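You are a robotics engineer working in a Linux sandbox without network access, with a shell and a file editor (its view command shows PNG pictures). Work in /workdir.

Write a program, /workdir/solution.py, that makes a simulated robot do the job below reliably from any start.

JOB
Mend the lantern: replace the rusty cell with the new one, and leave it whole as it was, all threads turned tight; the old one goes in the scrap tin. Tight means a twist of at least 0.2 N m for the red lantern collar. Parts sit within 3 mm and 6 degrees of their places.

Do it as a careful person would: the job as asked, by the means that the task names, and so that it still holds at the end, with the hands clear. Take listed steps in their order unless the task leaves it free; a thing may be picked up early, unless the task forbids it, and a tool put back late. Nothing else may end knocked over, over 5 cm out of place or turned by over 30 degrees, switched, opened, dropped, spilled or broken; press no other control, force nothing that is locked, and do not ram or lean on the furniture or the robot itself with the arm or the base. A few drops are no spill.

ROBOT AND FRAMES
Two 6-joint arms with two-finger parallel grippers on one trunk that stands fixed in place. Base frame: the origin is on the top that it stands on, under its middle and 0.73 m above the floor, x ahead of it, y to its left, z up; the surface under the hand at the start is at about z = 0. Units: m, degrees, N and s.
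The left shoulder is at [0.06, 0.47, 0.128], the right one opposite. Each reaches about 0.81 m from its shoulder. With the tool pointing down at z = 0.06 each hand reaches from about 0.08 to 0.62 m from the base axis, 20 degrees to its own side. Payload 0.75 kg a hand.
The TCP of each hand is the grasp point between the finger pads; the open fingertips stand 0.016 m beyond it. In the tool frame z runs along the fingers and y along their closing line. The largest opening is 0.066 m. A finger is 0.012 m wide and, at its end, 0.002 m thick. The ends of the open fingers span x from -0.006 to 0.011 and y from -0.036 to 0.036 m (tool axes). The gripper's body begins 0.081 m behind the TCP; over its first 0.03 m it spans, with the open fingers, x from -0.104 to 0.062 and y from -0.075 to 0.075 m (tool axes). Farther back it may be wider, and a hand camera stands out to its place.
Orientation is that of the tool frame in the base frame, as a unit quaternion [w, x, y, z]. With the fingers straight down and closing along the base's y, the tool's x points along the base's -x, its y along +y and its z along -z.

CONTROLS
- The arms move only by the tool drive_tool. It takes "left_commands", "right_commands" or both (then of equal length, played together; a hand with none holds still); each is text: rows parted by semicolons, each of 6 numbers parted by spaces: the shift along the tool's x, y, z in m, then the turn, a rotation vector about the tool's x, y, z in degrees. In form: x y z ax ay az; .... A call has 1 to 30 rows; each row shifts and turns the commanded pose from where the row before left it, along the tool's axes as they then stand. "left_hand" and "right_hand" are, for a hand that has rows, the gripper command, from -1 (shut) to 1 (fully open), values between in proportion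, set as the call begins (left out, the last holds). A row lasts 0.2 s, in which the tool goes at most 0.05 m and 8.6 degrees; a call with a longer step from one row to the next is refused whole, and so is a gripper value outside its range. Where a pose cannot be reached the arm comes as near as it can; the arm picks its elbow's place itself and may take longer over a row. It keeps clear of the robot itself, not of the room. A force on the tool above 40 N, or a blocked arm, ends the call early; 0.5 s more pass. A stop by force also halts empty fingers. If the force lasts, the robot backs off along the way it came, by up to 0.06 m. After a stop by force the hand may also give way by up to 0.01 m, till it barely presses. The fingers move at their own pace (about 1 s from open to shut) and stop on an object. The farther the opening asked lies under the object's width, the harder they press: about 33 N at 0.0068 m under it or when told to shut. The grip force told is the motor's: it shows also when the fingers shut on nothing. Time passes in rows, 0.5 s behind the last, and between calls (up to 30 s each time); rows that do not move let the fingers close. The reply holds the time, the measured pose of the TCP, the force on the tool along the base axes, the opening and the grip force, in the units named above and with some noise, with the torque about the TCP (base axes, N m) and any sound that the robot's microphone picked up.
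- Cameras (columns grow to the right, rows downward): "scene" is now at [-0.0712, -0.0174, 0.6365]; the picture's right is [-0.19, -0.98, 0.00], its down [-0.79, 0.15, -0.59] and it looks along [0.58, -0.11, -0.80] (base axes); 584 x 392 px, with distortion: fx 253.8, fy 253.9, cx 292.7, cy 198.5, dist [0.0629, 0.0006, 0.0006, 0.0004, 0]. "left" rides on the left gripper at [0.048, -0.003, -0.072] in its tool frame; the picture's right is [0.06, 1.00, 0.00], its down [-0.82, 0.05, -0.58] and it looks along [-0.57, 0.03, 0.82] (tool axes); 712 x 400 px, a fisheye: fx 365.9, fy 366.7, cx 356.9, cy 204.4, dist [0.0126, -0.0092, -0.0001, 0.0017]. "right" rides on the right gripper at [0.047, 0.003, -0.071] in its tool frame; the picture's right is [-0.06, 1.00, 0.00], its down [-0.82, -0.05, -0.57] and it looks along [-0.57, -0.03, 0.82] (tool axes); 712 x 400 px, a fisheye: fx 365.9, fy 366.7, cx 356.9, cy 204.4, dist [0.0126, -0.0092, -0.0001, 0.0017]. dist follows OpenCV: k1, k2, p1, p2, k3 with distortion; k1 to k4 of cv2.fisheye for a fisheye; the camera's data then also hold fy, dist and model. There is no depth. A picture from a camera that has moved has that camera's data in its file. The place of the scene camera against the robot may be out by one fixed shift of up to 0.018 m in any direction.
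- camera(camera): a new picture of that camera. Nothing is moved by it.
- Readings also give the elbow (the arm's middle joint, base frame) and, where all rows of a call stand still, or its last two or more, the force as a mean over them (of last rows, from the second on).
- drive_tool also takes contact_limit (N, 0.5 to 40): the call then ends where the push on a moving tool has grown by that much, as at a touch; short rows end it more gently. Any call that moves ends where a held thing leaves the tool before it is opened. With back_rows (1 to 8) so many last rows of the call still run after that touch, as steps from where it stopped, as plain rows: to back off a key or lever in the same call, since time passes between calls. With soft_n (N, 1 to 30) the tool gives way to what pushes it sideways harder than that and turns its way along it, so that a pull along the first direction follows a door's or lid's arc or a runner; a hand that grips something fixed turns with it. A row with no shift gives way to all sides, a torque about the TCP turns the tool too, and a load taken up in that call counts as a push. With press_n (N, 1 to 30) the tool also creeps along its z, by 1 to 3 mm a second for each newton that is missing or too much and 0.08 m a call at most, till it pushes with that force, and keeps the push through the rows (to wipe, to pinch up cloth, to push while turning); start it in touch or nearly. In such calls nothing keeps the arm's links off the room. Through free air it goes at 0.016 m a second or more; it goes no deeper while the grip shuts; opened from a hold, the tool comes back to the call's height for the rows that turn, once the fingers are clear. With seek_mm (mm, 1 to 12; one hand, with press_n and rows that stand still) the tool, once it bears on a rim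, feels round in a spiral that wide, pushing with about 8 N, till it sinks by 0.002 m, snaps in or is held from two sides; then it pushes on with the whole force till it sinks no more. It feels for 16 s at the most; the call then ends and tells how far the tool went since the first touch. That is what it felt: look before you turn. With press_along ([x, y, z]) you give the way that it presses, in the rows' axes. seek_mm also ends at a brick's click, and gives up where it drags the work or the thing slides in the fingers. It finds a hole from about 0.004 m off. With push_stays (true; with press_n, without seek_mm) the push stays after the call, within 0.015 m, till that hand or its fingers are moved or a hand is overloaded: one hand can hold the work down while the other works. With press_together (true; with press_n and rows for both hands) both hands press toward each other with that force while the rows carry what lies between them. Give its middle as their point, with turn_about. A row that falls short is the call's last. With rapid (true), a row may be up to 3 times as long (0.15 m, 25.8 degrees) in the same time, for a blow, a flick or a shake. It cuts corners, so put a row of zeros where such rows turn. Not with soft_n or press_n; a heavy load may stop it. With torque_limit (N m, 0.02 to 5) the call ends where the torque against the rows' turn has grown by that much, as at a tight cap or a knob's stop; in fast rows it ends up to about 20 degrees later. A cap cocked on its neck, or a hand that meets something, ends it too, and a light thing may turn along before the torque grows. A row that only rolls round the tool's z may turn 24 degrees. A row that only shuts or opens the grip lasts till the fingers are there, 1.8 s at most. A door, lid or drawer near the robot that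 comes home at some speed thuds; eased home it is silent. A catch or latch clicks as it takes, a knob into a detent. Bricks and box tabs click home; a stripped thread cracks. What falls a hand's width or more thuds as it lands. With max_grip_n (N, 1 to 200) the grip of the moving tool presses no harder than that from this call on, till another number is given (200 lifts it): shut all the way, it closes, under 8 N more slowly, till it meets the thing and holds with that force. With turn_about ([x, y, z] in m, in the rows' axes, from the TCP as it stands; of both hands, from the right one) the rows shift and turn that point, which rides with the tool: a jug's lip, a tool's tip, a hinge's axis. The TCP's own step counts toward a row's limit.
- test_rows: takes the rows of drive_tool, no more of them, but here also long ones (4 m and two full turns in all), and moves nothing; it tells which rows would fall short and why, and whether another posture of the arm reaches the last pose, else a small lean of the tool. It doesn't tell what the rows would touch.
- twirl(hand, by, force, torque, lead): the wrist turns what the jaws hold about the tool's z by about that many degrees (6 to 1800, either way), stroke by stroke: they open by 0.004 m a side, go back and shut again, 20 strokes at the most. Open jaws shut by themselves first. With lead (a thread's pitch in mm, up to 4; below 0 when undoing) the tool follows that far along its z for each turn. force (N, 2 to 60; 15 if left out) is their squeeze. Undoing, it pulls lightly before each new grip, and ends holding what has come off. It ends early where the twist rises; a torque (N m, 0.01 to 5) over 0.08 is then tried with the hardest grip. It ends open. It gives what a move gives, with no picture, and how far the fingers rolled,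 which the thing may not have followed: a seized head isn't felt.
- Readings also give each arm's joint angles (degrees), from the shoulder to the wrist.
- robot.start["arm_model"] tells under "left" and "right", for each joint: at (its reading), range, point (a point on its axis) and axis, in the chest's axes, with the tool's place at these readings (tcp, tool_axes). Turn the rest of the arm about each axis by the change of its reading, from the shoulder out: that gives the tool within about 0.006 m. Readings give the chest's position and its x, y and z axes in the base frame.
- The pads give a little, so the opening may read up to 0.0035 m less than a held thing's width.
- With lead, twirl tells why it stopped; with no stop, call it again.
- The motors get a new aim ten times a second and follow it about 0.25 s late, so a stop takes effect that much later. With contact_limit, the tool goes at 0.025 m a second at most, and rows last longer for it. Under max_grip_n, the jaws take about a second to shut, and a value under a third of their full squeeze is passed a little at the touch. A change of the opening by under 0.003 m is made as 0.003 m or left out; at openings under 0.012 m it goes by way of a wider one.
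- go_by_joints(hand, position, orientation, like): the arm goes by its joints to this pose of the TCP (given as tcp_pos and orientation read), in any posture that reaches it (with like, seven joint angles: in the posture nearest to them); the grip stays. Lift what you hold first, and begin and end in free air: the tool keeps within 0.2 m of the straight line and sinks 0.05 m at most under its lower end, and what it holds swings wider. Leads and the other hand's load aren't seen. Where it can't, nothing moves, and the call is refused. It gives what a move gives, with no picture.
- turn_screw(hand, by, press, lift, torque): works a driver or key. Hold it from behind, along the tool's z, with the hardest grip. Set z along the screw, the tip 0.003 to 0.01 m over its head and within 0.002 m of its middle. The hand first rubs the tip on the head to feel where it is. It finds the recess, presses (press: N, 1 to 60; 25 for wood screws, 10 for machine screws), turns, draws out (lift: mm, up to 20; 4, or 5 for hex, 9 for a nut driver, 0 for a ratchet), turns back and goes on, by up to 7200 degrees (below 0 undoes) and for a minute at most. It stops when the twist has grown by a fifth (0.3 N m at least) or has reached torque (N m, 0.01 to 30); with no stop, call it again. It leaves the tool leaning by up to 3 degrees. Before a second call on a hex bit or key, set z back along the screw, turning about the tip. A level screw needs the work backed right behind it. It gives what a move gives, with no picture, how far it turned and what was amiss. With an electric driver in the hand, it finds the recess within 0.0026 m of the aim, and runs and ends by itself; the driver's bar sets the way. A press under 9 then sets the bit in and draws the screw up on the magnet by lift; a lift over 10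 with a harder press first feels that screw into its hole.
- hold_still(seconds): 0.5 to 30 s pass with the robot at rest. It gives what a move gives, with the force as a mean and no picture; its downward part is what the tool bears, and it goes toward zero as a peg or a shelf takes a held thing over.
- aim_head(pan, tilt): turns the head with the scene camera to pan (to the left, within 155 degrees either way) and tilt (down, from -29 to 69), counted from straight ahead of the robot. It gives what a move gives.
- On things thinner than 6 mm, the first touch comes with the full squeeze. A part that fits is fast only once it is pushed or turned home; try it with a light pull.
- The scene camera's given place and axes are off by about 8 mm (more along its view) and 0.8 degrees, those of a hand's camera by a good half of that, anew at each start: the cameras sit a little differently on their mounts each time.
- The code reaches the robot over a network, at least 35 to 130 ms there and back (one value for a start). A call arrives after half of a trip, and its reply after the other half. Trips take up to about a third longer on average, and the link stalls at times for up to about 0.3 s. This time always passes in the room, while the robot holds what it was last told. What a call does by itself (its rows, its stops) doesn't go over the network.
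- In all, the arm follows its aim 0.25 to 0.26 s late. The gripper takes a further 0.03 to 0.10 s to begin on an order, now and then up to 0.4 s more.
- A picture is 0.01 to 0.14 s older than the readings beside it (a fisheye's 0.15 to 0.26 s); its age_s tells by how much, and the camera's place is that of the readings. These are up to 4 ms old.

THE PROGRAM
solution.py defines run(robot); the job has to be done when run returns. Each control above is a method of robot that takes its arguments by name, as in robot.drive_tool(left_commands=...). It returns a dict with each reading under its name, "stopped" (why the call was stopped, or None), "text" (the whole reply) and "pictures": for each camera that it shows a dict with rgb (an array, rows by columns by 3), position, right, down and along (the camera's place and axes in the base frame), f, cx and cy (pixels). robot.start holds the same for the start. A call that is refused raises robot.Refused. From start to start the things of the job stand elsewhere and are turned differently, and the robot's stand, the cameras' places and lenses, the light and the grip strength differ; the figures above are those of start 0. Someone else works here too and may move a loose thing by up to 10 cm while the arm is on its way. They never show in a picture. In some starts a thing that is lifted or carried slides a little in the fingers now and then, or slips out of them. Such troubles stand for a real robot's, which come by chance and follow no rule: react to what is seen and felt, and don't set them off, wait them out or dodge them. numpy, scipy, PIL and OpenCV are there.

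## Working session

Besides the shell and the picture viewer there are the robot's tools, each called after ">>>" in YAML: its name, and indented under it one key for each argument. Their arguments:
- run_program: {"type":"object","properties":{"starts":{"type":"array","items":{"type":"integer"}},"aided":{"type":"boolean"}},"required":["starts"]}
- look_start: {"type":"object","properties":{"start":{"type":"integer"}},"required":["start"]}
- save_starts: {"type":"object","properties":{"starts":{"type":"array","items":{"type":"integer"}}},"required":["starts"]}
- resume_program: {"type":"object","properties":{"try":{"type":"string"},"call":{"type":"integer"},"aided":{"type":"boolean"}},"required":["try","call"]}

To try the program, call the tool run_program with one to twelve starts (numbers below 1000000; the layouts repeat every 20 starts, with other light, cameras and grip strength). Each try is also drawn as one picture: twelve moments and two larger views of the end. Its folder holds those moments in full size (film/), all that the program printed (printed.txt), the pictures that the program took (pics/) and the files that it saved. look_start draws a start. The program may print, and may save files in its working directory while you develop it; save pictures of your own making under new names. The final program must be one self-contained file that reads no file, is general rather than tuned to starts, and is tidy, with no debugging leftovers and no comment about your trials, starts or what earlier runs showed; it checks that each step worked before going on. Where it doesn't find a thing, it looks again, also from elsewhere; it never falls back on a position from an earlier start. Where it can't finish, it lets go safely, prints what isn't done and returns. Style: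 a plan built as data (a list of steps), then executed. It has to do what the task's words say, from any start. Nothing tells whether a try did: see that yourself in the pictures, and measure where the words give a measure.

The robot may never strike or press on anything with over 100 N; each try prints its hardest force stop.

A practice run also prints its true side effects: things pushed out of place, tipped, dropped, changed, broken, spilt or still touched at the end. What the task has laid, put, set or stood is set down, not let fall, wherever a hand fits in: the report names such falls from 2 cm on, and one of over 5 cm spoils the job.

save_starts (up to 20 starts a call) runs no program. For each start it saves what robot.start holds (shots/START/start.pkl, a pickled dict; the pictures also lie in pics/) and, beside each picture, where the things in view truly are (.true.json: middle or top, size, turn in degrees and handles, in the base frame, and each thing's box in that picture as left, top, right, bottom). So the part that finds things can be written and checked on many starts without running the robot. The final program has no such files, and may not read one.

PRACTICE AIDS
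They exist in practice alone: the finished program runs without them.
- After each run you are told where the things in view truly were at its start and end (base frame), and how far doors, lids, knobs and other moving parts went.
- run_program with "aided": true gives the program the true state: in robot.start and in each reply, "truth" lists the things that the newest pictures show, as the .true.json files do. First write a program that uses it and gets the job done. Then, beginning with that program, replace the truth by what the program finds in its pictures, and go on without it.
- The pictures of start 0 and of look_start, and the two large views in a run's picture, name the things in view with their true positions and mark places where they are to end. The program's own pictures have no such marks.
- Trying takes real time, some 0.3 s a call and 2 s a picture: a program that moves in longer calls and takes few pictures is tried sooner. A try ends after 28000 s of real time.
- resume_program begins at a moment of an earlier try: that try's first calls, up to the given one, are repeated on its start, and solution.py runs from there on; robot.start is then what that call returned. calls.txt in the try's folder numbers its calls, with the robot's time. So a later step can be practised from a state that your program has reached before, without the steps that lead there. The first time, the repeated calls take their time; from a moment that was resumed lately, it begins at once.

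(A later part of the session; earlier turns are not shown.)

```bash
cd /workdir; cat src/30_calib.py src/40_shapes.py
```

```text
# ---------------------------------------------------------------- calibration

# Outer, end and inner edge of the +y finger (tool frame, y counted from its pad).
FINGER_EDGES = 1e-3 * np.array([[[8.4, 2.0, 16.0], [13.9, 14.3, -12.0]],
                                [[5.9, -0.4, 16.3], [-5.9, 0.5, 15.5]],
                                [[-1.7, 0.0, 16.0], [-23.9, 6.2, -45.0]]])
FOOT_HALF, FOOT_TOP, FRAME_TOP, SCREW_HALF, SCREW_RADIUS = 0.046, 0.036, 0.012, 0.056, 0.0035
CORNERS = np.array([[1, 1], [-1, 1], [-1, -1], [1, -1]], float)
SCREWS = np.c_[CORNERS * SCREW_HALF, np.full(4, FRAME_TOP + 0.001)]
LANTERN_TOP = 0.124


def finger_contour(opening):
    """Points and tangents of both fingers' outlines; the normals will point off the fingers."""
    points, tangents = [], []
    for (a, b), count, way in zip(FINGER_EDGES, (12, 4, 14), (1, -1, -1)):
        ends = (0.2, 0.8) if count == 4 else (0.1, 1.0)
        points.append(a + np.linspace(*ends, count)[:, None] * (b - a) + [0, opening / 2, 0])
        tangents.append(np.tile(way * (b - a), (count, 1)))
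    points, tangents = np.vstack(points), np.vstack(tangents)
    return np.vstack([points, points * [1, -1, 1]]), np.vstack([tangents, tangents * [-1, 1, -1]])


def finger_step(inner, outer):
    return ramp(inner.max(-1), 95, 70) * ramp(outer.max(-1) - inner.max(-1), 20, 50)


def see_fingers(view, mount, reach):
    """A function that tells how far a camera mount misses the fingers in this picture."""
    points, tangents = finger_contour(view.opening)
    pixels, normals = image_normals(view, mount, points, tangents)
    found, good = find_edges(view, pixels, normals, reach, finger_step)
    return lambda pose: ((view.pixels(points[good], pose) - found[good]) * normals[good]).sum(1)


def mount_prior(given, mount):
    error = given.error_to(mount)
    return np.r_[error[:3] @ given.R / [0.004, 0.004, 0.008], error[3:] / 0.005]


def fit_mount(view, given):
    """Where the camera sits on the gripper, from the fingers' outlines."""
    points, tangents = finger_contour(view.opening)
    normals = image_normals(view, given, points, tangents)[1]
    bright = cv2.GaussianBlur(ramp(view.rgb.max(2), 55, 95), (0, 0), 3)
    side = np.arange(-0.015, 0.0151, 0.0015)
    shifts = np.stack(np.meshgrid(side, side, np.arange(-0.026, 0.027, 0.002)), -1).reshape(-1, 3) @ given.R.T
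    pixels = view.pixels(points - shifts[:, None], given)
    contrast = (sample(bright, pixels + 5 * normals) - sample(bright, pixels - 5 * normals)).sum(1)
    mount = given.shifted(shifts[contrast.argmax()])
    for reach in (10, 5, 3):
        misses = see_fingers(view, mount, reach)
        mount = mount.nudged(solve(lambda x: np.r_[misses(mount.nudged(x)) / 0.5,
                                                   mount_prior(given, mount.nudged(x))], np.zeros(6), 1e-3))
    return mount if (np.abs(misses(mount)) < 1.5).sum() > 36 else None


def behind_cylinder(eye, points, radius, bottom, top):
    """Which points an upright cylinder round the origin hides from the eye."""
    line = points[:, None] + (eye - points)[:, None] * np.linspace(0.01, 0.9, 50)[:, None]
    return ((np.hypot(line[..., 0], line[..., 1]) < radius) & (line[..., 2] > bottom) & (line[..., 2] < top)).any(1)


def red_step(inner, outer):
    return ramp(redness(inner), 0.2, 0.3) * ramp(redness(inner) - redness(outer), 0.05, 0.2) \
        * ramp(outer.sum(-1) - inner.sum(-1), -30, 10)


def see_foot(view, camera, reach):
    """Misses of the red foot's outline, as a function of the camera's pose in the lantern's frame."""
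    points, tangents = [], []
    for a, b in zip(CORNERS * FOOT_HALF, np.roll(CORNERS, -1, 0) * FOOT_HALF):
        facing = camera.p[:2] @ unit(a + b) > FOOT_HALF + 0.03 * camera.p[2]
        line = a + np.linspace(0.08, 0.92, 14)[:, None] * (b - a)
        points.append(np.c_[line * 1.025, np.full(14, FRAME_TOP - 0.001)] if facing
                      else np.c_[line, np.full(14, FOOT_TOP - 0.002)])
        tangents.append(np.tile(np.r_[a - b, 0], (14, 1)))
    points, tangents = np.vstack(points), np.vstack(tangents)
    pixels, normals = image_normals(view, camera, points, tangents)
    found, good = find_edges(view, pixels, normals, reach, red_step)
    good &= ~behind_cylinder(camera.p, points, 0.031, FOOT_TOP, LANTERN_TOP)
    return lambda pose: ((view.pixels(points[good], pose) - found[good]) * normals[good]).sum(1)


def find_screw(view, camera, screw):
    """The pixel of a screw head's middle: a colourless disc in the wooden frame."""
    side = np.linspace(-3.6, 3.6, 49) * SCREW_RADIUS
    grid = np.stack([*np.meshgrid(side, side), np.zeros((49, 49))], -1)
    radius = np.linalg.norm(grid, axis=-1) / SCREW_RADIUS
    middle = screw.copy()
    for attempt in range(4):
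        pixels = view.pixels(middle + grid, camera)
        rgb = sample(view.rgb, pixels)
        tint = rgb[..., 0] - rgb[..., 2]
        wood = np.median(tint[(radius > 1.4) & (radius < 1.9)])
        if attempt == 0:
            discs = cv2.GaussianBlur(tint, (0, 0), 4) - cv2.GaussianBlur(tint, (0, 0), 8)
            middle += grid.reshape(-1, 3)[np.where(radius < 1.5, discs, np.inf).argmin()]
            continue
        depth = wood - np.percentile(tint[radius < 1.5], 15)
        if depth < 18 or not view.inside(pixels[radius < 1.6], 0).all():
            return None
        loss = (wood - tint) / depth
        weight = ramp(loss, 0.3, 0.7) * (radius < 1.6)
        middle += (weight[..., None] * grid).sum((0, 1)) / weight.sum()
    if (loss[(radius > 1.35) & (radius < 1.75)] > 0.6).mean() > 0.08 or (loss[radius < 0.7] > 0.5).mean() < 0.8:
        return None
    return view.pixels(middle, camera)


def see_screws(view, camera):
    """Misses of the frame's screws, as a function of the camera's pose in the lantern's frame."""
    hidden = behind_cylinder(camera.p, SCREWS, 0.032, FOOT_TOP, LANTERN_TOP)
    seen = [(screw, find_screw(view, camera, screw)) for screw in SCREWS[~hidden]]
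    points = np.array([screw for screw, pixel in seen if pixel is not None]).reshape(-1, 3)
    found = np.array([pixel for _, pixel in seen if pixel is not None]).reshape(-1, 2)
    return lambda pose: (view.pixels(points, pose) - found).ravel()


def match_foot(view, near):
    """The foot's rough pose: the red square that best fits the picture near this point."""
    side = np.arange(-0.14, 0.1401, 0.002)
    grid = np.stack([*np.meshgrid(near[0] + side, near[1] + side), np.full((len(side),) * 2, 0.03)], -1)
    pixels = view.pixels(grid)
    rgb = sample(view.rgb, pixels)
    red = (ramp(redness(rgb), 0.2, 0.3) * view.inside(pixels)).astype(np.float32)
    best, patch = (0.0, None), np.stack(np.meshgrid(*[np.arange(-35, 36) * 0.002] * 2), -1)
    for yaw in np.radians(np.arange(-45, 45, 5)):
        size = np.abs(patch @ about_z(yaw)[:2, :2]).max(-1)
        square = (size < FOOT_HALF) * 1.0 - (size > FOOT_HALF + 0.004) * (size < FOOT_HALF + 0.016)
        fit = cv2.matchTemplate(red, square.astype(np.float32), cv2.TM_CCORR) / (square > 0).sum()
        row, column = np.unravel_index(fit.argmax(), fit.shape)
        if fit.max() > best[0]:
            best = (fit.max(), Pose(about_z(yaw), at_height(grid[row + 35, column + 35], 0.0)))
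    return best[1] if best[0] > 0.45 else None


def fit_camera(view, lantern):
    """The camera's pose in the lantern's frame from this picture alone, or None."""
    rough = match_foot(view, lantern.p)
    if rough is None:
        return None
    start = camera = Pose(lantern.R, rough.p).inverse() @ view.pose
    for reach in (14, 9, 5, 3):
        foot, screws = see_foot(view, camera, reach), see_screws(view, camera)

        def misses(x):
            pose = camera.nudged(x)
            return np.r_[foot(pose) / 3, screws(pose) / (0.5 if reach < 9 else 3),
                         start.error_to(pose) / np.repeat([0.015, 0.04], 3)]
        camera = camera.nudged(solve(misses, np.zeros(6), 1e-3))
    return camera if (np.abs(foot(camera)) < 2.5).sum() > 10 else None


def calibrate(arm, views, cameras, lantern, lantern_known):
    """Fits joint offsets, camera mount and lantern pose to the screws, foot and fingers in the views.

    Returns the lantern's pose, the number of screws that agree, and their mean miss in pixels."""
    for _ in range(2):
        screws = [see_screws(view, camera) for view, camera in zip(views, cameras)]
        feet = [see_foot(view, camera, 3) for view, camera in zip(views, cameras)]
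        fingers = [see_fingers(view, arm.mount, 3) for view in views]

        def unpack(x):
            offsets, mount = arm.offsets + x[:6], arm.mount.nudged(x[6:12])
            frame = lantern.nudged([x[12], x[13], 0, 0, 0, x[14]])
            return offsets, mount, frame, [frame.inverse() @ arm.forward(v.joints + offsets) @ mount for v in views]

        def misses(x):
            offsets, mount, frame, poses = unpack(x)
            return np.concatenate([offsets / OFFSET_SPREAD, mount_prior(arm.given_mount, mount),
                                   x[12:] / (0.003 if lantern_known else 0.1)]
                                  + [m(pose) / 0.3 for m, pose in zip(screws, poses)]
                                  + [m(pose) / 3.0 for m, pose in zip(feet, poses)]
                                  + [m(mount) / len(views) ** 0.5 for m in fingers])
        arm.offsets, arm.mount, lantern, cameras = unpack(solve(misses, np.zeros(15), 1e-3))
    for view, camera in zip(views, cameras):
        view.pose = lantern @ camera
    miss = np.linalg.norm(np.concatenate([m(c) for m, c in zip(screws, cameras)]).reshape(-1, 2), axis=1)
    return lantern, int((miss < 1.5).sum()), float(np.minimum(miss, 3).sum() / max(len(miss), 1))



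# ---------------------------------------------------------------- round parts

NEAR, FAR, ROUND = (0, 62), (100, 180), (0, 180)


class Shape:
    """A round part, measured in mm from the middle of its underside.

    rings: (radius, height, arc) of its visible circles; an arc is counted from the side that faces the eye.
    sides: (radius, from, to) of the walls whose outline shows."""

    def __init__(self, radius, height, colour, rings, sides):
        self.radius, self.height, self.colour = radius * 1e-3, height * 1e-3, colour
        self.rings, self.sides = rings, sides
        self.top = 1e-3 * max([height] + [z + 1 for _, z, _ in rings])
        self.extent = 1e-3 * max([radius] + [r for r, _, _ in rings])

    def outline(self, eye):
        """Points and tangents of the lines seen from the eye, in the part's own frame."""
        points, tangents = [], []
        for radius, z, (first, last) in self.rings:
            count = max(2, int((last - first) * radius ** 0.5 / 36))
            half = np.radians(first + (last - first) * (np.arange(count) + 0.5) / count)
            angle = np.r_[half, -half]
            points.append(np.c_[radius * np.cos(angle), radius * np.sin(angle), 0 * angle + z])
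            tangents.append(np.c_[-np.sin(angle), np.cos(angle), 0 * angle])
        for radius, low, high in self.sides:
            x = radius * min(0.95, 1e-3 * radius / np.hypot(*eye[:2]))
            z = np.arange(low, high, 4.0)
            for y in np.array([1, -1]) * np.sqrt(radius ** 2 - x ** 2):
                points.append(np.c_[0 * z + x, 0 * z + y, z])
                tangents.append(np.tile(UP, (len(z), 1)))
        facing = about_z(np.arctan2(eye[1], eye[0])).T
        return 1e-3 * np.vstack(points) @ facing, np.vstack(tangents) @ facing

    def cover(self):
        """Points within the silhouette and just outside it, for an eye that lies towards +x and above."""
        r, h = self.radius, self.height
        inner = [(r * np.cos(a), r * np.sin(a), h * z) for a in (-0.8, 0, 0.8) for z in (0.1, 0.35, 0.6, 0.85)]
        inner += [(0.85 * r * np.cos(a), 0.85 * r * np.sin(a), h) for a in np.radians(np.arange(0, 360, 60))]
        r = 1.2 * r + 0.004
        outer = [(0, side * r, h * z) for side in (1, -1) for z in (0.1, 0.5, 0.9)]
        outer += [(way * r * np.cos(a), r * np.sin(a), h * (way < 0)) for way in (1, -1) for a in (-0.7, 0, 0.7)]
        return np.array(inner), np.array(outer)

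    def fit(self, view, place):
        """The part's pose, standing near this place, and the share of its lines that lie on edges."""
        return fit_shape(view, self, upright(place), on_level(0.008))


class Tin(Shape):
    """An open box with rounded corners."""

    def __init__(self, length, width, height, corner):
        super().__init__((length + width) / 4, height, "grey", [], [])
        angle = np.radians(np.arange(0, 360, 4.0))
        ways = np.c_[np.cos(angle), np.sin(angle)]
        core, low, high = np.array([length, width]) / 2 - corner, 0 * angle, 0 * angle + length
        for _ in range(20):
            middle = (low + high) / 2
            beyond = np.maximum(np.abs(ways) * middle[:, None] - core, 0)
            outside = np.linalg.norm(beyond, axis=1) > corner
            low, high = np.where(outside, low, middle), np.where(outside, middle, high)
        self.rim = 1e-3 * np.c_[ways * low[:, None], 0 * angle + height]
        self.extent = 1e-3 * low.max()
        self.normals = np.c_[unit(beyond) * np.sign(ways), 0 * angle]

    def outline(self, eye):
        near = (self.normals * (eye - self.rim)).sum(1, keepdims=True) > 0
        return self.rim - 0.003 * near * self.normals, np.cross(UP, self.normals)

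    def match(self, view, poses):
        """How well the tin's grey fills its rim, and ends beyond it, at each of these poses."""
        rim, normals = self.rim[::3], self.normals[::3]
        shares = []
        for offsets in (np.vstack([rim - 0.005 * normals, rim * [0.5, 0.5, 1]]),
                        np.vstack([rim + 0.007 * normals, (rim + 0.007 * normals) * [1, 1, 0]])):
            points = np.array([pose.apply(offsets) for pose in poses])
            pixels = view.pixels(points)
            seen = view.inside(pixels, 1) & in_sight(view, self, points)
            grey = sample(colour_map(view, "dull"), pixels)
            if shares:
                grey, seen = np.minimum(*np.split(grey, 2, 1)), np.logical_and(*np.split(seen, 2, 1))
            shares.append((grey * seen).sum(1) / np.maximum(seen.sum(1), 0.2 * seen.shape[1]))
        return shares[0] - shares[1]

    def fit(self, view, place):
        """The tin's pose near this place, and the share of its rim that lies on edges."""
        poses = [Pose(about_z(yaw), point) for point in bench_grid(place, 0.03, 0.006) for yaw in np.arange(12) * np.pi / 12]
        match = self.match(view, poses)
        return self.fit_near(view, poses[match.argmax()]) if match.max() > 0.5 else (None, 0.0)

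    def fit_near(self, view, guess):
        pose, score = fit_shape(view, self, guess, on_level(0.01) + [free(UP, 0.2, 0.3, turn=True)])
        return pose, min(score, self.match(view, [pose])[0] - 0.25)


def edge_tensor(view, blur):
    """Per pixel, the products of the colour gradients (xx, xy, yy)."""
    if blur not in view.tensors:
        image = cv2.GaussianBlur(np.sqrt(view.rgb + 8), (0, 0), blur)
        dy, dx = (blur * d for d in np.gradient(image, axis=(0, 1)))
        view.tensors[blur] = np.stack([(dx * dx).sum(2), (dx * dy).sum(2), (dy * dy).sum(2)], -1)
    return view.tensors[blur]


def edge_strength(view, pixels, normals, blur):
    """The gradient across and along a line with these normals."""
    xx, xy, yy = np.moveaxis(sample(edge_tensor(view, blur), pixels), -1, 0)
    x, y = normals[..., 0], normals[..., 1]
    across = np.maximum(xx * x * x + 2 * xy * x * y + yy * y * y, 0)
    return np.sqrt(across), np.sqrt(np.maximum(xx + yy - across, 0))


def edge_merit(view, pixels, normals, blur):
    across, along = edge_strength(view, pixels, normals, blur)
    return (across - along) / (across + along + 0.25)


def nearest_edges(view, pixels, normals, reach):
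    """The ridge of the gradient nearest to each pixel along its normal, and whether there is one."""
    steps = np.arange(-reach - 0.5, reach + 0.51, 0.5)
    across, along = edge_strength(view, pixels[:, None] + normals[:, None] * steps[:, None], normals[:, None], 1.0)
    before, here, after = across[:, :-2], across[:, 1:-1], across[:, 2:]
    ridge = (here >= before) & (here > after) & (here > 2 * along[:, 1:-1]) & (here > 0.06)
    merit = ridge * here ** 0.5 * np.exp(-(steps[1:-1] / reach) ** 2)
    best = np.arange(len(pixels)), merit.argmax(1)
    step = steps[1:-1][best[1]] + 0.25 * ((after - before) / np.maximum(2 * here - before - after, 1e-6))[best]
    good = ridge[best]
    return pixels + normals * (good * step)[:, None], good


def clear_of_fingers(view, points):
    """Which points the fingers do not hide from a hand's camera."""
    if view.tool is None:
        return np.ones(points.shape[:-1], bool)
    points, eye = view.tool.local(points), view.tool.local(view.pose.p)
    hidden = np.zeros(points.shape[:-1], bool)
    for side in (1, -1):
        outer, _, inner = (FINGER_EDGES + [0, view.opening / 2, 0]) * [1, side, 1] - eye
        behind = side * points[..., 1] > view.opening / 2
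        for edge, other in ((outer, inner), (inner, outer)):
            normal = unit(np.cross(*edge))
            behind &= unit(points - eye) @ normal * np.sign(other[1] @ normal) > -0.008
        hidden |= behind
    return ~hidden


def in_sight(view, shape, points):
    """Which points of a shape neither the fingers nor another held part hide."""
    clear = clear_of_fingers(view, points)
    if view.held and view.held[1] is not shape:
        pose, held = view.held
        eye = pose.local(view.pose.p)
        ray = pose.local(points) - eye
        reach = np.clip(-(ray[..., :2] @ eye[:2]) / (ray[..., :2] ** 2).sum(-1),
                        (held.height - eye[2]) / ray[..., 2], -eye[2] / ray[..., 2])
        clear &= np.linalg.norm(eye[:2] + reach[..., None] * ray[..., :2], axis=-1) > held.radius + 0.002
    return clear


def fit_shape(view, shape, guess, freedoms, above=-1.0):
    """The pose near the guess at which the shape's lines lie on edges, and the share of them that do.

    freedoms: (six-vector of shift and turn in the base's axes, span to search either way, spread).
    above: the part is hidden below this height of its own."""
    ways, spans, spreads = (np.array(column, float) for column in zip(*freedoms))

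    def lines(pose):
        points, tangents = shape.outline(pose.local(view.pose.p))
        pixels, normals = image_normals(view, view.pose, pose.apply(points), tangents @ pose.R.T)
        bare = points[:, 2] > above
        seen = bare & view.inside(pixels) & in_sight(view, shape, pose.apply(points))
        return points[seen], pixels[seen], normals[seen], seen.sum() / bare.sum()

    def posed(x):
        return guess.nudged(x @ ways)

    x = np.zeros(len(ways))
    for blur, span in ((2.5, spans), (1.2, None)):
        points, pixels, normals, share = lines(posed(x))
        if share < 0.3:
            return guess, 0.0
        moves = np.array([view.pixels(posed(x + 1e-4 * e).apply(points)) - pixels for e in np.eye(len(x))]) / 1e-4
        pace = 1.3 * blur / np.sqrt(((moves * normals).sum(-1) ** 2).mean(1))
        counts = np.ceil(span / pace) if span is not None else np.full(len(x), 2) * (spans > 0)
        grid = np.stack(np.meshgrid(*[np.arange(-n, n + 1) * p for n, p in zip(counts, pace)]), -1).reshape(-1, len(x))
        nudges, world = grid @ ways, points @ posed(x).R.T
        trials = view.pixels(posed(x).p + world + nudges[:, None, :3] + np.cross(nudges[:, None, 3:], world))
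        x = x + grid[edge_merit(view, trials, normals, blur).mean(1).argmax()]
    for reach in (3, 2, 1.5):
        points, pixels, normals, share = lines(posed(x))
        found, good = nearest_edges(view, pixels, normals, reach)

        def misses(x):
            return ((view.pixels(posed(x).apply(points)) - found) * normals).sum(1)[good]
        x = solve(lambda x: np.r_[misses(x) / 0.5, x / spreads], x, 1e-3)
    return posed(x), float((np.abs(misses(x)) < 1.0).sum() / max(len(points), 1)) * (share > 0.3)


def free(way, span, spread, turn=False):
    return (np.r_[0, 0, 0, way] if turn else np.r_[way, 0, 0, 0]), span, spread


def upright(point):
    return Pose(np.eye(3), point)


def on_level(span):
    return [free([1, 0, 0], span, 0.02), free([0, 1, 0], span, 0.02)]


def colour_map(view, colour):
    """How well each pixel has this colour, judged against the wood of the bench."""
    if not view.colours:
        logs = np.log(cv2.GaussianBlur(view.rgb, (0, 0), 0.7) + 10)
        tint = np.dstack([logs[..., 0] - logs[..., 1], logs[..., 2] - logs[..., 1], logs.mean(2)])
        woody = tint[(np.abs(tint[..., :2] - WOOD_TINT[:2]).max(-1) < 0.12) & (tint[..., 2] > 4.2)]
        wood = np.median(woody, axis=0) if len(woody) > 2000 else WOOD_TINT
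        r, b, light = np.moveaxis(tint - wood, -1, 0).astype(np.float32)
        dull = ramp(b - r, 0.04, 0.14) * ramp(b - r, 0.6, 0.45)
        view.colours = {"red": ramp(r, 0.4, 0.6) * ramp(b, -0.15, -0.05),
                        "blue": ramp(b - r, 0.5, 0.75),
                        "rust": ramp(r, 0.15, 0.25) * ramp(r, 0.65, 0.5) * ramp(b, 0.0, -0.08),
                        "dull": dull,
                        "grey": dull * ramp(light, -1.1, -0.8),
                        "wood": ramp(np.hypot(r, b), 0.14, 0.08) * ramp(light, -1.0, -0.7)}
    return view.colours[colour]


def bench_grid(middle, span, step):
    side = np.arange(-span, span + 1e-6, step)
    return np.stack(np.meshgrid(side, side, [0.0]), -1).reshape(-1, 3) + middle


def colour_match(view, shape, places):
    """How well a patch of the shape's colour and size stands out at each of these places."""
    ahead = unit((view.pose.p - places) * [1, 1, 0])[:, None]
    shares = []
    for offsets in shape.cover():
        points = places[:, None] + ahead * offsets[:, :1] + np.cross(UP, ahead) * offsets[:, 1:2] + UP * offsets[:, 2:]
        pixels = view.pixels(points)
        seen = view.inside(pixels, 1) & in_sight(view, shape, points)
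        shares.append((sample(colour_map(view, shape.colour), pixels) * seen).sum(1)
                      / np.maximum(seen.sum(1), 0.7 * len(offsets)))
    return shares[0] - 0.7 * shares[1]


def spot_colour(view, shape, places, count=3):
    """The best few of the places for this shape, each with its colour match."""
    match, best = colour_match(view, shape, places), []
    while len(best) < count and len(match) and match.max() > 0.3:
        best.append((places[match.argmax()], float(match.max())))
        match = match * (np.linalg.norm(places - best[-1][0], axis=1) > 1.2 * shape.radius)
    return best


WOOD_TINT = np.array([0.13, -0.25, 4.9])
FOOT = Shape(46, 36, "red", [], [])
TIN = Tin(109, 84, 40, 12)
COLLAR = Shape(29, 42, "red", [(22.9, 42.2, ROUND), (26.8, 41.9, FAR), (28.6, 0.2, NEAR), (25.7, 0.9, (135, 180))],
               [(28.5, 6, 26)])
GLOBE = Shape(22.5, 65, "grey", [(22.7, 57.9, (0, 125)), (17.5, 64.2, ROUND), (24.7, 1.1, (0, 80))], [(20.2, 12, 40)])
HEAD = Shape(20, 48, "grey", [(24.3, 0, (0, 75)), (19.4, 3.5, NEAR), (19.4, 26.4, NEAR), (16.3, 41.6, (0, 125)),
                              (19, 40.2, (80, 150)), (6.7, 56.9, FAR)], [(19.2, 16, 40), (7.2, 44, 56)])
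NEW_CELL = Shape(16, 67, "blue", [(15.8, 65.8, FAR), (12, 66.8, ROUND), (14.9, 0.2, NEAR)], [(15.7, 4, 64)])
OLD_CELL = Shape(16, 67, "rust", [(15.8, 65.8, FAR), (5.3, 68.9, ROUND), (14.9, 0.2, NEAR)], [(15.9, 4, 64)])
NECK = Shape(24.5, 56, "black", [(24.1, 55.4, FAR), (24.2, 36, NEAR)], [(24.9, 39, 54)])
```

```bash
cd /workdir; cat src/60_job.py
```

```text
# ---------------------------------------------------------------- the job

PAD = np.array([0.0, 0.0, 0.008])
SQUEEZE = 25
PITCH, COLLAR_TIGHT, NECK_TOP, TIN_FLOOR = 0.004, 0.038, 0.056, 0.004
LOOK_HEIGHT = 0.16
GOOD_FIT = 0.42

# Views of the lantern for calibration: yaw, lean and roll in degrees, then distance and height in m.
SURVEY = [(0, 0, 0, 0.045, 0.17), (50, 0, 0, 0.04, 0.17), (50, 0, 0, 0.09, 0.22), (0, 20, 15, 0.09, 0.18),
          (-50, 0, 0, 0.04, 0.17), (-50, -12, -15, 0.02, 0.19), (0, 0, 0, 0.1, 0.16), (-10, 0, 0, 0.02, 0.2),
          (0, 10, -15, 0.07, 0.17), (90, 0, 0, 0.05, 0.17), (30, -15, 0, 0.0, 0.17), (-30, 25, 0, 0.11, 0.15)]

# Points on the open fingers and on the gripper's body (tool frame).
HAND = 1e-3 * np.array([(x, side * y, z) for side in (1, -1)
                        for z, y, xs in ((16, 36, (-6, 9)), (0, 42, (-8, 12)), (-15, 49, (-13, 15)), (-30, 56, (-19, 18)),
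                                         (-50, 66, (-25, 0, 22)), (-60, 15, (35, 70)))
                        for x in xs]
                       + [(x, y, -81) for x in np.linspace(-104, 62, 7) for y in np.linspace(-75, 75, 6)])


class Part:
    """A loose thing. Heights in m: of its underside when seated in the lantern, of what it has to pass
    over on the way there, and of the pads above its underside; width is that between the pads."""

    def __init__(self, name, shape, seat=0.0, rim=0.0, hold=0.0, width=0.0, seated=True):
        self.name, self.shape, self.seat, self.rim, self.hold, self.width = name, shape, seat, rim, hold, width
        self.seated, self.pose = seated, None

    @property
    def top(self):
        return self.pose.p[2] + self.shape.top


def grasp_pose(point, yaw, lean):
    """The hand's pose with the middle of its pads at this point."""
    pose = hand_pose(point, yaw, lean)
    return pose.shifted(-pose.R @ PAD)


def carry_pose(grip, point, yaw):
    """The hand's pose at which a part held like this stands upright on the point."""
    R = hand_pose(point, yaw).R
    axis = R @ grip.R[:, 2]
    R = rotation(unit(np.cross(axis, UP)) * np.arccos(np.clip(axis[2], -1, 1))) @ R
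    return Pose(R, point - R @ grip.p)


class Job:
    def __init__(self, robot):
        self.robot = robot
        self.arms = [Arm(robot, "left"), Arm(robot, "right")]
        self.worker = self.helper = self.lantern = self.overview = None
        self.parts = {part.name: part for part in (
            Part("collar", COLLAR, seat=0.051, rim=0.124, hold=0.022, width=0.057),
            Part("globe", GLOBE, seat=0.059, rim=0.114, hold=0.038, width=0.0443),
            Part("head", HEAD, seat=0.056, rim=0.078, hold=0.014, width=0.038),
            Part("rusty cell", OLD_CELL, seat=0.008, rim=NECK_TOP, hold=0.061, width=0.0316),
            Part("new cell", NEW_CELL, seat=0.008, rim=NECK_TOP, hold=0.061, width=0.0316, seated=False),
            Part("tin", TIN, seated=False))}
        self.tin = self.parts["tin"]

    # ---- room to move

    def obstacles(self, without=()):
        """Upright cylinders (x, y, radius, top) round everything that stands on the bench."""
        found = [(*self.lantern.p[:2], radius, top) for radius, top in ((0.088, 0.013), (0.062, FOOT_TOP), (0.025, NECK_TOP))]
        held = [arm.held for arm in self.arms]
        for part in self.parts.values():
            if part.pose is not None and part not in without and part not in held:
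                found.append((*part.pose.p[:2], part.shape.extent, part.top))
        return np.array(found)

    def clearance(self, pose, without=()):
        points, things = pose.apply(HAND)[:, None], self.obstacles(without)
        beside = np.linalg.norm(points[..., :2] - things[:, :2], axis=-1) - things[:, 2]
        return np.maximum(beside, points[..., 2] - things[:, 3]).min()

    def ceiling(self):
        """The height at which fingertips or a carried part pass over everything."""
        return max(self.obstacles()[:, 3].max(), 0.07) + 0.014

    def lifted(self, arm, pose):
        """The pose, raised so far that the hand and its load pass over everything."""
        lowest = pose.apply(HAND)[:, 2].min()
        if arm.held:
            load, shape = pose @ arm.grip, arm.held.shape
            lowest = min(lowest, load.p[2] + min(0, shape.top * load.R[2, 2]) - shape.radius * np.hypot(*load.R[:2, 2]))
        return pose.shifted(max(0.0, self.ceiling() - lowest) * UP)

    def rise(self, arm):
        goal = self.lifted(arm, arm.pose)
        if goal.p[2] > arm.pose.p[2] + 0.004:
            arm.move(goal, stride=0.008)

    def travel(self, arm, goal, within=None):
        """Up, across and down to the goal, with the other arm out of the way."""
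        for other in self.arms:
            if other is not arm:
                self.park(other)
        arm.parked = False
        above = self.lifted(arm, goal)
        if gap(arm.pose.p, goal.p) > 0.015:
            self.rise(arm)
            arm.move(above, within=within if above.p[2] < goal.p[2] + 0.004 else None)
        if np.abs(arm.pose.error_to(goal) * [1, 1, 1, 0.1, 0.1, 0.1]).max() > 0.003:
            arm.move(goal, stride=0.012, within=within)

    def park(self, arm):
        if not arm.parked:
            if self.lantern:
                self.rise(arm)
            arm.move(hand_pose([0.3, 0.9 * arm.shoulder[1], 0.24], 0.0))
            arm.parked = True

    def best_yaw(self, arm, pose_at, point, without=()):
        """The yaw at which pose_at(yaw) is within reach, also from above, and has the most room."""
        heading, options = bearing(arm.shoulder, point), []
        for turn in np.radians([0, -20, 20, -40, 40, -65, 65, -90, 90]):
            pose = pose_at(heading + turn)
            room = self.clearance(pose, without)
            options.append((min(room, 0.012) - 0.002 * abs(turn), room, heading + turn, pose))
        for _, room, yaw, pose in sorted(options, key=lambda option: -option[0]):
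            if room > 0 and arm.reaches(pose) and arm.reaches(at_least(pose, LOOK_HEIGHT + 0.012)):
                return yaw
        return None

    def least_lean(self, arm, *points):
        """The least lean with which the arm can work at all these points, or None."""
        for lean in np.radians([0, 10, 20]):
            if all(arm.reaches(hand_pose(at_height(p + 0.01 * unit(p - arm.shoulder), LOOK_HEIGHT + 0.015),
                                         bearing(arm.shoulder, p), lean)) for p in points):
                return lean
        return None

    def free_spot(self, part, arms):
        """A bare place on the bench that these arms reach well, away from the other things."""
        spots = bench_grid([0.27, 0, 0], 0.4, 0.02)
        spots = spots[(spots[:, 0] > 0.14) & (spots[:, 0] < 0.37)]
        things = self.obstacles([part])
        room = (np.linalg.norm(spots[:, None, :2] - things[:, :2], axis=-1) - things[:, 2]).min(1)
        spans = np.array([np.linalg.norm((spots - arm.shoulder)[:, :2], axis=1) for arm in arms])
        around = bench_grid(np.zeros(3), 0.05, 0.0125)
        bare = sample(colour_map(self.overview, "wood"), self.overview.pixels(spots[:, None] + around)).mean(1)
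        cost = 8 * np.maximum(0.085 - room, 0) + 6 * np.maximum(spans.max(0) - 0.53, 0) \
            + 10 * np.maximum(0.27 - spans.min(0), 0) + 2 * np.maximum(0.9 - bare, 0) \
            + 0.5 * np.linalg.norm(spots - self.lantern.p, axis=1) + 0.5 * np.abs(spots[:, 0] - 0.25) + 9 * (room < 0.035)
        for spot in spots[np.argsort(cost)[:40]]:
            if all(self.least_lean(arm, spot) is not None for arm in arms):
                return spot
        raise Trouble(f"there is no free place for the {part.name}")

    # ---- finding things

    def look_over(self, pan=0):
        """A picture of the whole bench from the head, with both arms out of the way."""
        for arm in self.arms:
            self.park(arm)
        self.robot.aim_head(pan=pan, tilt=58)
        self.robot.hold_still(seconds=0.5)
        view = View(self.robot.camera(camera="scene")["pictures"]["scene"])
        if self.lantern:
            foot = spot_colour(view, FOOT, bench_grid(self.lantern.p, 0.06, 0.003), 1)
            if foot:
                view.pose = view.pose.shifted(self.lantern.p - foot[0][0])
        return view

    def places_for(self, part, middle, span, step):
        """The places in this square where the part could stand."""
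        places = bench_grid(at_height(middle, 0.0), span, step)
        places = places[(places[:, 0] > 0.06) & (places[:, 0] < 0.55)]
        if self.lantern:
            places = places[np.abs(self.lantern.local(places)[:, :2]).max(1) > 0.06]
        return places

    def recognise(self, view, part, middle, span):
        """The pose of the part, standing on the bench near this point, or None."""
        fits = []
        for place, match in spot_colour(view, part.shape, self.places_for(part, middle, span, 0.004), 4):
            fits.append(part.shape.fit(view, place))
        pose, score = max(fits, key=lambda fit: fit[1], default=(None, 0.0))
        log('recognise', part.name, pose and mm(pose.p), '%.2f' % score, sorted(round(float(f[1]), 2) for f in fits)[-4:-1])  #DBG
        shown(view, part.shape, pose, '%s %.2f' % (part.name, score))  #DBG
        return pose if score > GOOD_FIT else None

    def vantage(self, arm, point, turn=0.0):
        """A pose from which the hand's camera sees this point of the bench."""
        yaw = bearing(arm.shoulder, point) + turn
        for back, lean in ((0.06, 0), (0.09, 0), (0.1, 10), (0.13, 20), (0.17, 25), (0.22, 30)):
            pose = hand_pose(at_height(point, LOOK_HEIGHT) + about_z(yaw) @ [-back, 0, 0], yaw, np.radians(lean))
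            pose = self.lifted(arm, pose)
            if gap(pose.p, arm.shoulder) > 0.17 and arm.reaches(pose.shifted(0.01 * UP)):
                return pose
        return None

    def locate(self, arm, part):
        """Finds a part on the bench with the hand's camera: where it was, then from the head's hints."""
        def guesses():
            if part.pose is not None:
                yield from ((part.pose.p, turn) for turn in (0.0, 0.8, -0.8))
            for pan in (0, 20):
                hints = spot_colour(self.look_over(pan), part.shape, self.places_for(part, [0.3, 0, 0], 0.45, 0.006), 4)
                yield from ((place, 0.0) for place, _ in hints)

        for point, turn in guesses():
            vantage = self.vantage(arm, point, turn)
            if vantage:
                self.travel(arm, vantage)
                pose = self.recognise(arm.look(), part, point, 0.14)
                if pose:
                    part.pose = pose
                    return
        raise Trouble(f"the {part.name} is not to be found")

    def refine(self, arm, part):
        """Measures a part that stands right under the hand."""
        view = arm.look()
        hidden = NECK_TOP - part.seat if part.seated and part.seat < NECK_TOP - 0.01 else -1.0
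        pose, score = fit_shape(view, part.shape, part.pose, on_level(0.005 if part.seated else 0.01), hidden)
        log('refine', part.name, mm(pose.p), mm(pose.p - part.pose.p), '%.2f' % score)  #DBG
        shown(view, part.shape, pose, '%s refine %.2f' % (part.name, score))  #DBG
        if score < GOOD_FIT - 0.1:
            raise Mishap(f"the {part.name} is not where it was")
        part.pose = pose

    def check_grip(self, arm):
        """Measures how the held part lies in the fingers."""
        part, view = arm.held, arm.look()
        if abs(arm.opening - part.width) > 0.012:
            raise Mishap(f"the {part.name} has left the fingers")
        x, y, z = view.tool.R.T
        guess = view.tool @ arm.grip
        pivot = np.r_[np.cross(y, guess.p - view.tool.apply(PAD)), y]
        freedoms = [free(x, 0.003, 0.002), free(z, 0.008, 0.002), (pivot, 0.1, 0.04), free(y, 0, 0.0005), free(x, 0, 0.005, True)]
        pose, score = fit_shape(view, part.shape, guess, freedoms)
        log('in hand', part.name, 'w', arm.opening, 'at', mm(pose.p), 'change', mm((pose.p - guess.p) @ view.tool.R), 'tilt', dg(pose.R[:2, 2]), '%.2f' % score)  #DBG
        shown(view, part.shape, pose, '%s held %.2f' % (part.name, score))  #DBG
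        if score > GOOD_FIT:
            arm.grip = view.tool.inverse() @ pose
        return view

    # ---- taking and setting down

    def pick(self, arm, part, lean):
        def pose_at(yaw):
            return grasp_pose(part.pose.p + part.hold * UP, yaw, lean)

        inside = [other for other in self.parts.values() if other.seated and part.seated]
        yaw = self.best_yaw(arm, pose_at, part.pose.p, [part] + inside)
        if yaw is None:
            raise Trouble(f"there is no room to grip the {part.name}")
        highest = max(other.top for other in [part] + inside)
        self.travel(arm, at_least(pose_at(yaw), highest + 0.03), within=0.002)
        if not (part.seated and part.name == "collar"):
            self.refine(arm, part)
        arm.move(at_least(pose_at(yaw), min(highest + 0.024, pose_at(yaw).p[2] + 0.03)), stride=0.008)
        if arm.lower(pose_at(yaw), touch=6.0):
            raise Mishap(f"the fingers met something at the {part.name}")
        self.close_on(arm, part)

    def close_on(self, arm, part):
        arm.set_opening(0, max_grip_n=SQUEEZE)
        log('closed', part.name, arm.opening, arm.squeeze, mm(arm.pose.p))  #DBG
        if abs(arm.opening - part.width) > 0.004:
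            raise Mishap(f"the fingers did not close on the {part.name}")
        arm.held, arm.grip = part, arm.pose.inverse() @ part.pose
        arm.grip.p[1] -= (arm.grip.apply(part.hold * UP))[1]

    def lift(self, arm):
        part = arm.held
        if part.seated:
            arm.move(arm.pose.shifted((part.rim + 0.008 - part.seat) * UP), stride=0.005)
            part.seated = False
        self.rise(arm)
        self.check_grip(arm)

    def put(self, arm, point, rim, without=()):
        """Lowers the held part onto a point; below rim, other things may guide it."""
        part = arm.held
        yaw = self.best_yaw(arm, lambda yaw: carry_pose(arm.grip, point, yaw), point, without)
        if yaw is None:
            raise Mishap(f"there is no room to set the {part.name} down")
        self.travel(arm, carry_pose(arm.grip, at_height(point, rim + 0.018), yaw), within=0.002)
        self.check_grip(arm)
        goal = carry_pose(arm.grip, point, yaw)
        touched = arm.lower(goal.shifted(-0.012 * UP), guided=goal.p[2] + rim - point[2] - 0.004)
        part.pose = arm.pose @ arm.grip
        log('put', part.name, touched, mm(part.pose.p - point), 'tilt', dg(part.pose.R[:2, 2]))  #DBG
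        if not touched or part.pose.p[2] > point[2] + 0.006:
            raise Mishap(f"the {part.name} did not come to rest in its place")
        part.pose = upright(at_height(part.pose.p, point[2]))
        arm.release()
        highest = max(part.top, rim)
        arm.move(at_least(arm.pose, highest + 0.03), stride=0.008)

    def transfer(self, part, aim, deliver):
        """Takes a part and has deliver(arm) set it down near aim(); the other arm helps where one does not reach."""
        for _ in range(8):
            arm = self.worker
            try:
                if not part.seated:
                    finder = self.nearest_arm(part)
                    self.locate(finder, part)
                point = aim()
                leans = [(self.least_lean(arm, part.pose.p, point), arm) for arm in (self.worker, self.helper)]
                direct = [(lean, arm) for lean, arm in leans if lean is not None and (arm is self.worker or not part.seated)]
                if direct:
                    lean, arm = direct[0]
                else:
                    arm = self.worker if self.least_lean(self.worker, part.pose.p) is not None else self.helper
                    point = self.free_spot(part, self.arms)
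                    lean = self.least_lean(arm, part.pose.p, point)
                    if lean is None:
                        raise Trouble(f"the {part.name} is out of reach")
                log('transfer', part.name, arm.side, 'lean', dg(lean), 'direct', bool(direct), mm(point))  #DBG
                if not arm.calibrated:
                    self.survey(arm)
                if not part.seated and arm is not finder:
                    self.locate(arm, part)
                self.pick(arm, part, lean)
                self.lift(arm)
                if direct:
                    return deliver(arm, point)
                self.set_down(arm, point)
            except Mishap as mishap:
                log('MISHAP', mishap)  #DBG
                self.recover(arm)
        raise Trouble(f"the {part.name} could not be moved to its place")

    def nearest_arm(self, part):
        arm = self.worker
        if part.pose is not None and self.least_lean(arm, part.pose.p) is None:
            arm = self.helper
        if not arm.calibrated:
            self.survey(arm)
        return arm

    def recover(self, arm):
        arm.look()  #DBG
        self.rise(arm)
        arm.look()  #DBG
        self.robot.camera(camera="scene")  #DBG
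        raise Trouble("no recovery yet")

    def set_down(self, arm, point):
        part = arm.held
        self.put(arm, point, 0.0)
        self.refine(arm, part)

    def into_lantern(self, arm, point):
        part = arm.held
        self.put(arm, at_height(point, part.seat), part.rim, [other for other in self.parts.values() if other.seated])
        part.seated = True
        if part.name != "collar":
            self.refine(arm, part)

    def into_tin(self, arm, point):
        part = arm.held
        yaw = bearing(arm.shoulder, point)
        self.travel(arm, self.lifted(arm, carry_pose(arm.grip, point + about_z(yaw) @ [-0.035, 0, 0.095], yaw)))
        view = arm.look()
        pose, score = TIN.fit_near(view, self.tin.pose)
        log('tin', mm(pose.p), mm(pose.p - point), '%.2f' % score)  #DBG
        shown(view, TIN, pose, 'tin %.2f' % score)  #DBG
        if score < GOOD_FIT:
            raise Mishap("the tin is not where it was")
        self.tin.pose, point = pose, pose.p
        self.put(arm, at_height(point, TIN_FLOOR), TIN.top, [self.tin])

    # ---- the steps of the plan

    def find_everything(self):
        for pan in (0, 25, -25):
            self.overview = self.look_over(pan)
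            foot = spot_colour(self.overview, FOOT, self.places_for(None, [0.3, 0, 0], 0.32, 0.006), 1)
            if foot and foot[0][1] > 0.6:
                break
        else:
            raise Trouble("the lantern is not to be found")
        self.lantern = upright(foot[0][0])
        self.worker, self.helper = sorted(self.arms, key=lambda arm: gap(arm.shoulder, self.lantern.p))
        self.seat_parts()
        self.survey(self.worker)
        self.seat_parts()
        self.overview.pose = self.overview.pose.shifted(self.lantern.p - foot[0][0])
        for part in self.parts["new cell"], self.tin:
            hint = spot_colour(self.overview, part.shape, self.places_for(part, [0.3, 0, 0], 0.3, 0.006), 1)
            part.pose = upright(hint[0][0]) if hint else None
            log('hint', part.name, hint)  #DBG
            self.locate(self.nearest_arm(part), part)

    def seat_parts(self):
        for part in self.parts.values():
            if part.seated:
                part.pose = upright(at_height(self.lantern.p, part.seat))

    def survey_pose(self, arm, yaw, lean, roll, back, height):
        """One view of the lantern, swung towards the shoulder until the arm reaches it."""
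        heading = bearing(arm.shoulder, self.lantern.p)
        yaw, lean, roll = np.radians([yaw, lean, roll]) * [np.sign(arm.shoulder[1]), 1, 1] + [heading, 0, 0]
        pose = hand_pose(about_z(yaw) @ [-back, -np.tan(roll) * (height - 0.03), height], yaw, lean, roll)
        for swing in np.radians(np.arange(0, 45, 5)):
            swung = self.lifted(arm, Pose(rotation(swing * about_z(heading) @ [0, -1, 0]), self.lantern.p) @ pose)
            if arm.reaches(swung.shifted(0.005 * UP)):
                return swung
        return None

    def survey(self, arm):
        """Calibrates an arm and its camera on the lantern; the first arm also measures the lantern's place."""
        known, lantern, views, cameras = self.worker.calibrated, self.lantern, [], []
        mount = None
        for entry in SURVEY:
            pose = self.survey_pose(arm, *entry)
            if pose is None:
                continue
            self.travel(arm, pose)
            view = arm.look()
            if mount is None:
                mount = fit_mount(view, arm.given_mount)
                arm.mount = mount or arm.mount
                view.pose = view.tool @ arm.mount
            if not known and not views:
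                lantern = self.lantern = match_foot(view, lantern.p) or lantern
            camera = fit_camera(view, lantern)
            if camera is not None:
                views.append(view)
                cameras.append(camera)
        if len(views) < 4:
            raise Trouble(f"the {arm.side} camera does not see the lantern")
        lantern, screws, miss = calibrate(arm, views, cameras, lantern, known)
        log('calib', arm.side, len(views), screws, '%.2f' % miss, dg(arm.offsets), mm(arm.mount.p), mm(lantern.p), dg(rotation_vector(lantern.R)))  #DBG
        arm.calibrated = True
        if not known:
            self.lantern = lantern

    def at_collar(self, height, turn):
        """The upright hand's pose at the collar, when that has its underside at this height."""
        yaw = bearing(self.worker.shoulder, self.lantern.p) + turn
        return grasp_pose(at_height(self.lantern.p, height + self.parts["collar"].hold), yaw, 0.0)

    def grip_collar(self, height, turn):
        """Rolls the open hand round the collar to this turn, and shuts it."""
        arm, goal = self.worker, self.at_collar(height, turn)
        if gap(arm.pose.p, goal.p) > 0.01 or arm.pose.p[2] > goal.p[2] + 0.02:
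            self.travel(arm, at_least(self.at_collar(height, 0.0), LANTERN_TOP + 0.026), within=0.0015)
            arm.move(self.at_collar(0.078, 0.0), stride=0.008, within=0.0015)
            arm.move(self.at_collar(height, 0.0), stride=0.006)
        arm.roll(wrapped(yaw_of(arm.pose) - yaw_of(goal) + turn) - turn)
        arm.move(goal, stride=0.006, within=0.001)
        arm.set_opening(0, max_grip_n=SQUEEZE)
        if abs(arm.opening - self.parts["collar"].width) > 0.004:
            raise Trouble("the fingers did not close on the collar")

    def unscrew(self):
        arm = self.worker
        for stroke in range(7):
            self.grip_collar(COLLAR_TIGHT + stroke * PITCH / 2, -np.pi / 2)
            reply = arm.roll(-np.pi, PITCH / 2)
            log('undo', stroke, reply['stopped'], mm(arm.pose.p), arm.force, arm.moment, arm.opening)  #DBG
            arm.release()
        arm.roll(np.pi / 2)
        arm.look()  #DBG

    def set_aside(self, name):
        part = self.parts[name]
        self.transfer(part, lambda: self.free_spot(part, [self.worker]), self.set_down)

    def scrap(self, name):
        self.transfer(self.parts[name], lambda: self.tin.pose.p, self.into_tin)

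    def install(self, name):
        self.transfer(self.parts[name], lambda: self.lantern.p, self.into_lantern)

    def screw_down(self):
        arm = self.worker
        for stroke in range(10):
            self.grip_collar(max(COLLAR_TIGHT, self.parts["collar"].seat - stroke * PITCH / 2), np.pi / 2)
            arm.nudge([0, 0, -0.003, 0, 0, 0])
            trace = []  #DBG
            for piece in range(9):
                arm.roll(np.pi / 9, -PITCH / 18, pace=0.12)
                trace.append('%.2f/%.1f/%.1f/%.1f' % (arm.moment[2], arm.force[2], arm.pose.p[2] * 1000, np.degrees(arm.command[5] - arm.joints[5])))  #DBG
                tight = abs(arm.moment[2]) > 0.3
                if tight:
                    break
            log('screw', stroke, *trace)  #DBG
            arm.look()  #DBG
            arm.release()
            if tight:
                return
        raise Trouble("the collar does not get tight")

    def withdraw(self):
        self.rise(self.worker)
        self.travel(self.worker, self.vantage(self.worker, self.lantern.p))  #DBG
        self.worker.look()  #DBG
        self.look_over()


def at_least(pose, height):
    return pose.shifted(max(0.0, height - pose.p[2]) * UP)


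PLAN = [
    ("find the lantern, the new cell and the tin", Job.find_everything),
    ("unscrew the collar", Job.unscrew),
    ("take the collar off", Job.set_aside, "collar"),
    ("take the globe off", Job.set_aside, "globe"),
    ("take the light head with its reflector off", Job.set_aside, "head"),
    ("put the rusty cell in the scrap tin", Job.scrap, "rusty cell"),
    ("put the new cell in", Job.install, "new cell"),
    ("put the light head back", Job.install, "head"),
    ("put the globe back", Job.install, "globe"),
    ("put the collar back", Job.install, "collar"),
    ("screw the collar tight", Job.screw_down),
    ("take the hands away", Job.withdraw),
]


def run(robot):
    job = Job(robot)
    for index, (_, step, *arguments) in enumerate(PLAN):
        try:
            log('STEP', _)  #DBG
            step(job, *arguments)
        except (Trouble, robot.Refused) as trouble:
            print(f"Stopped: {trouble}. Not done: " + "; ".join(entry[0] for entry in PLAN[index:]))
            return
    print("The lantern is mended.")
```

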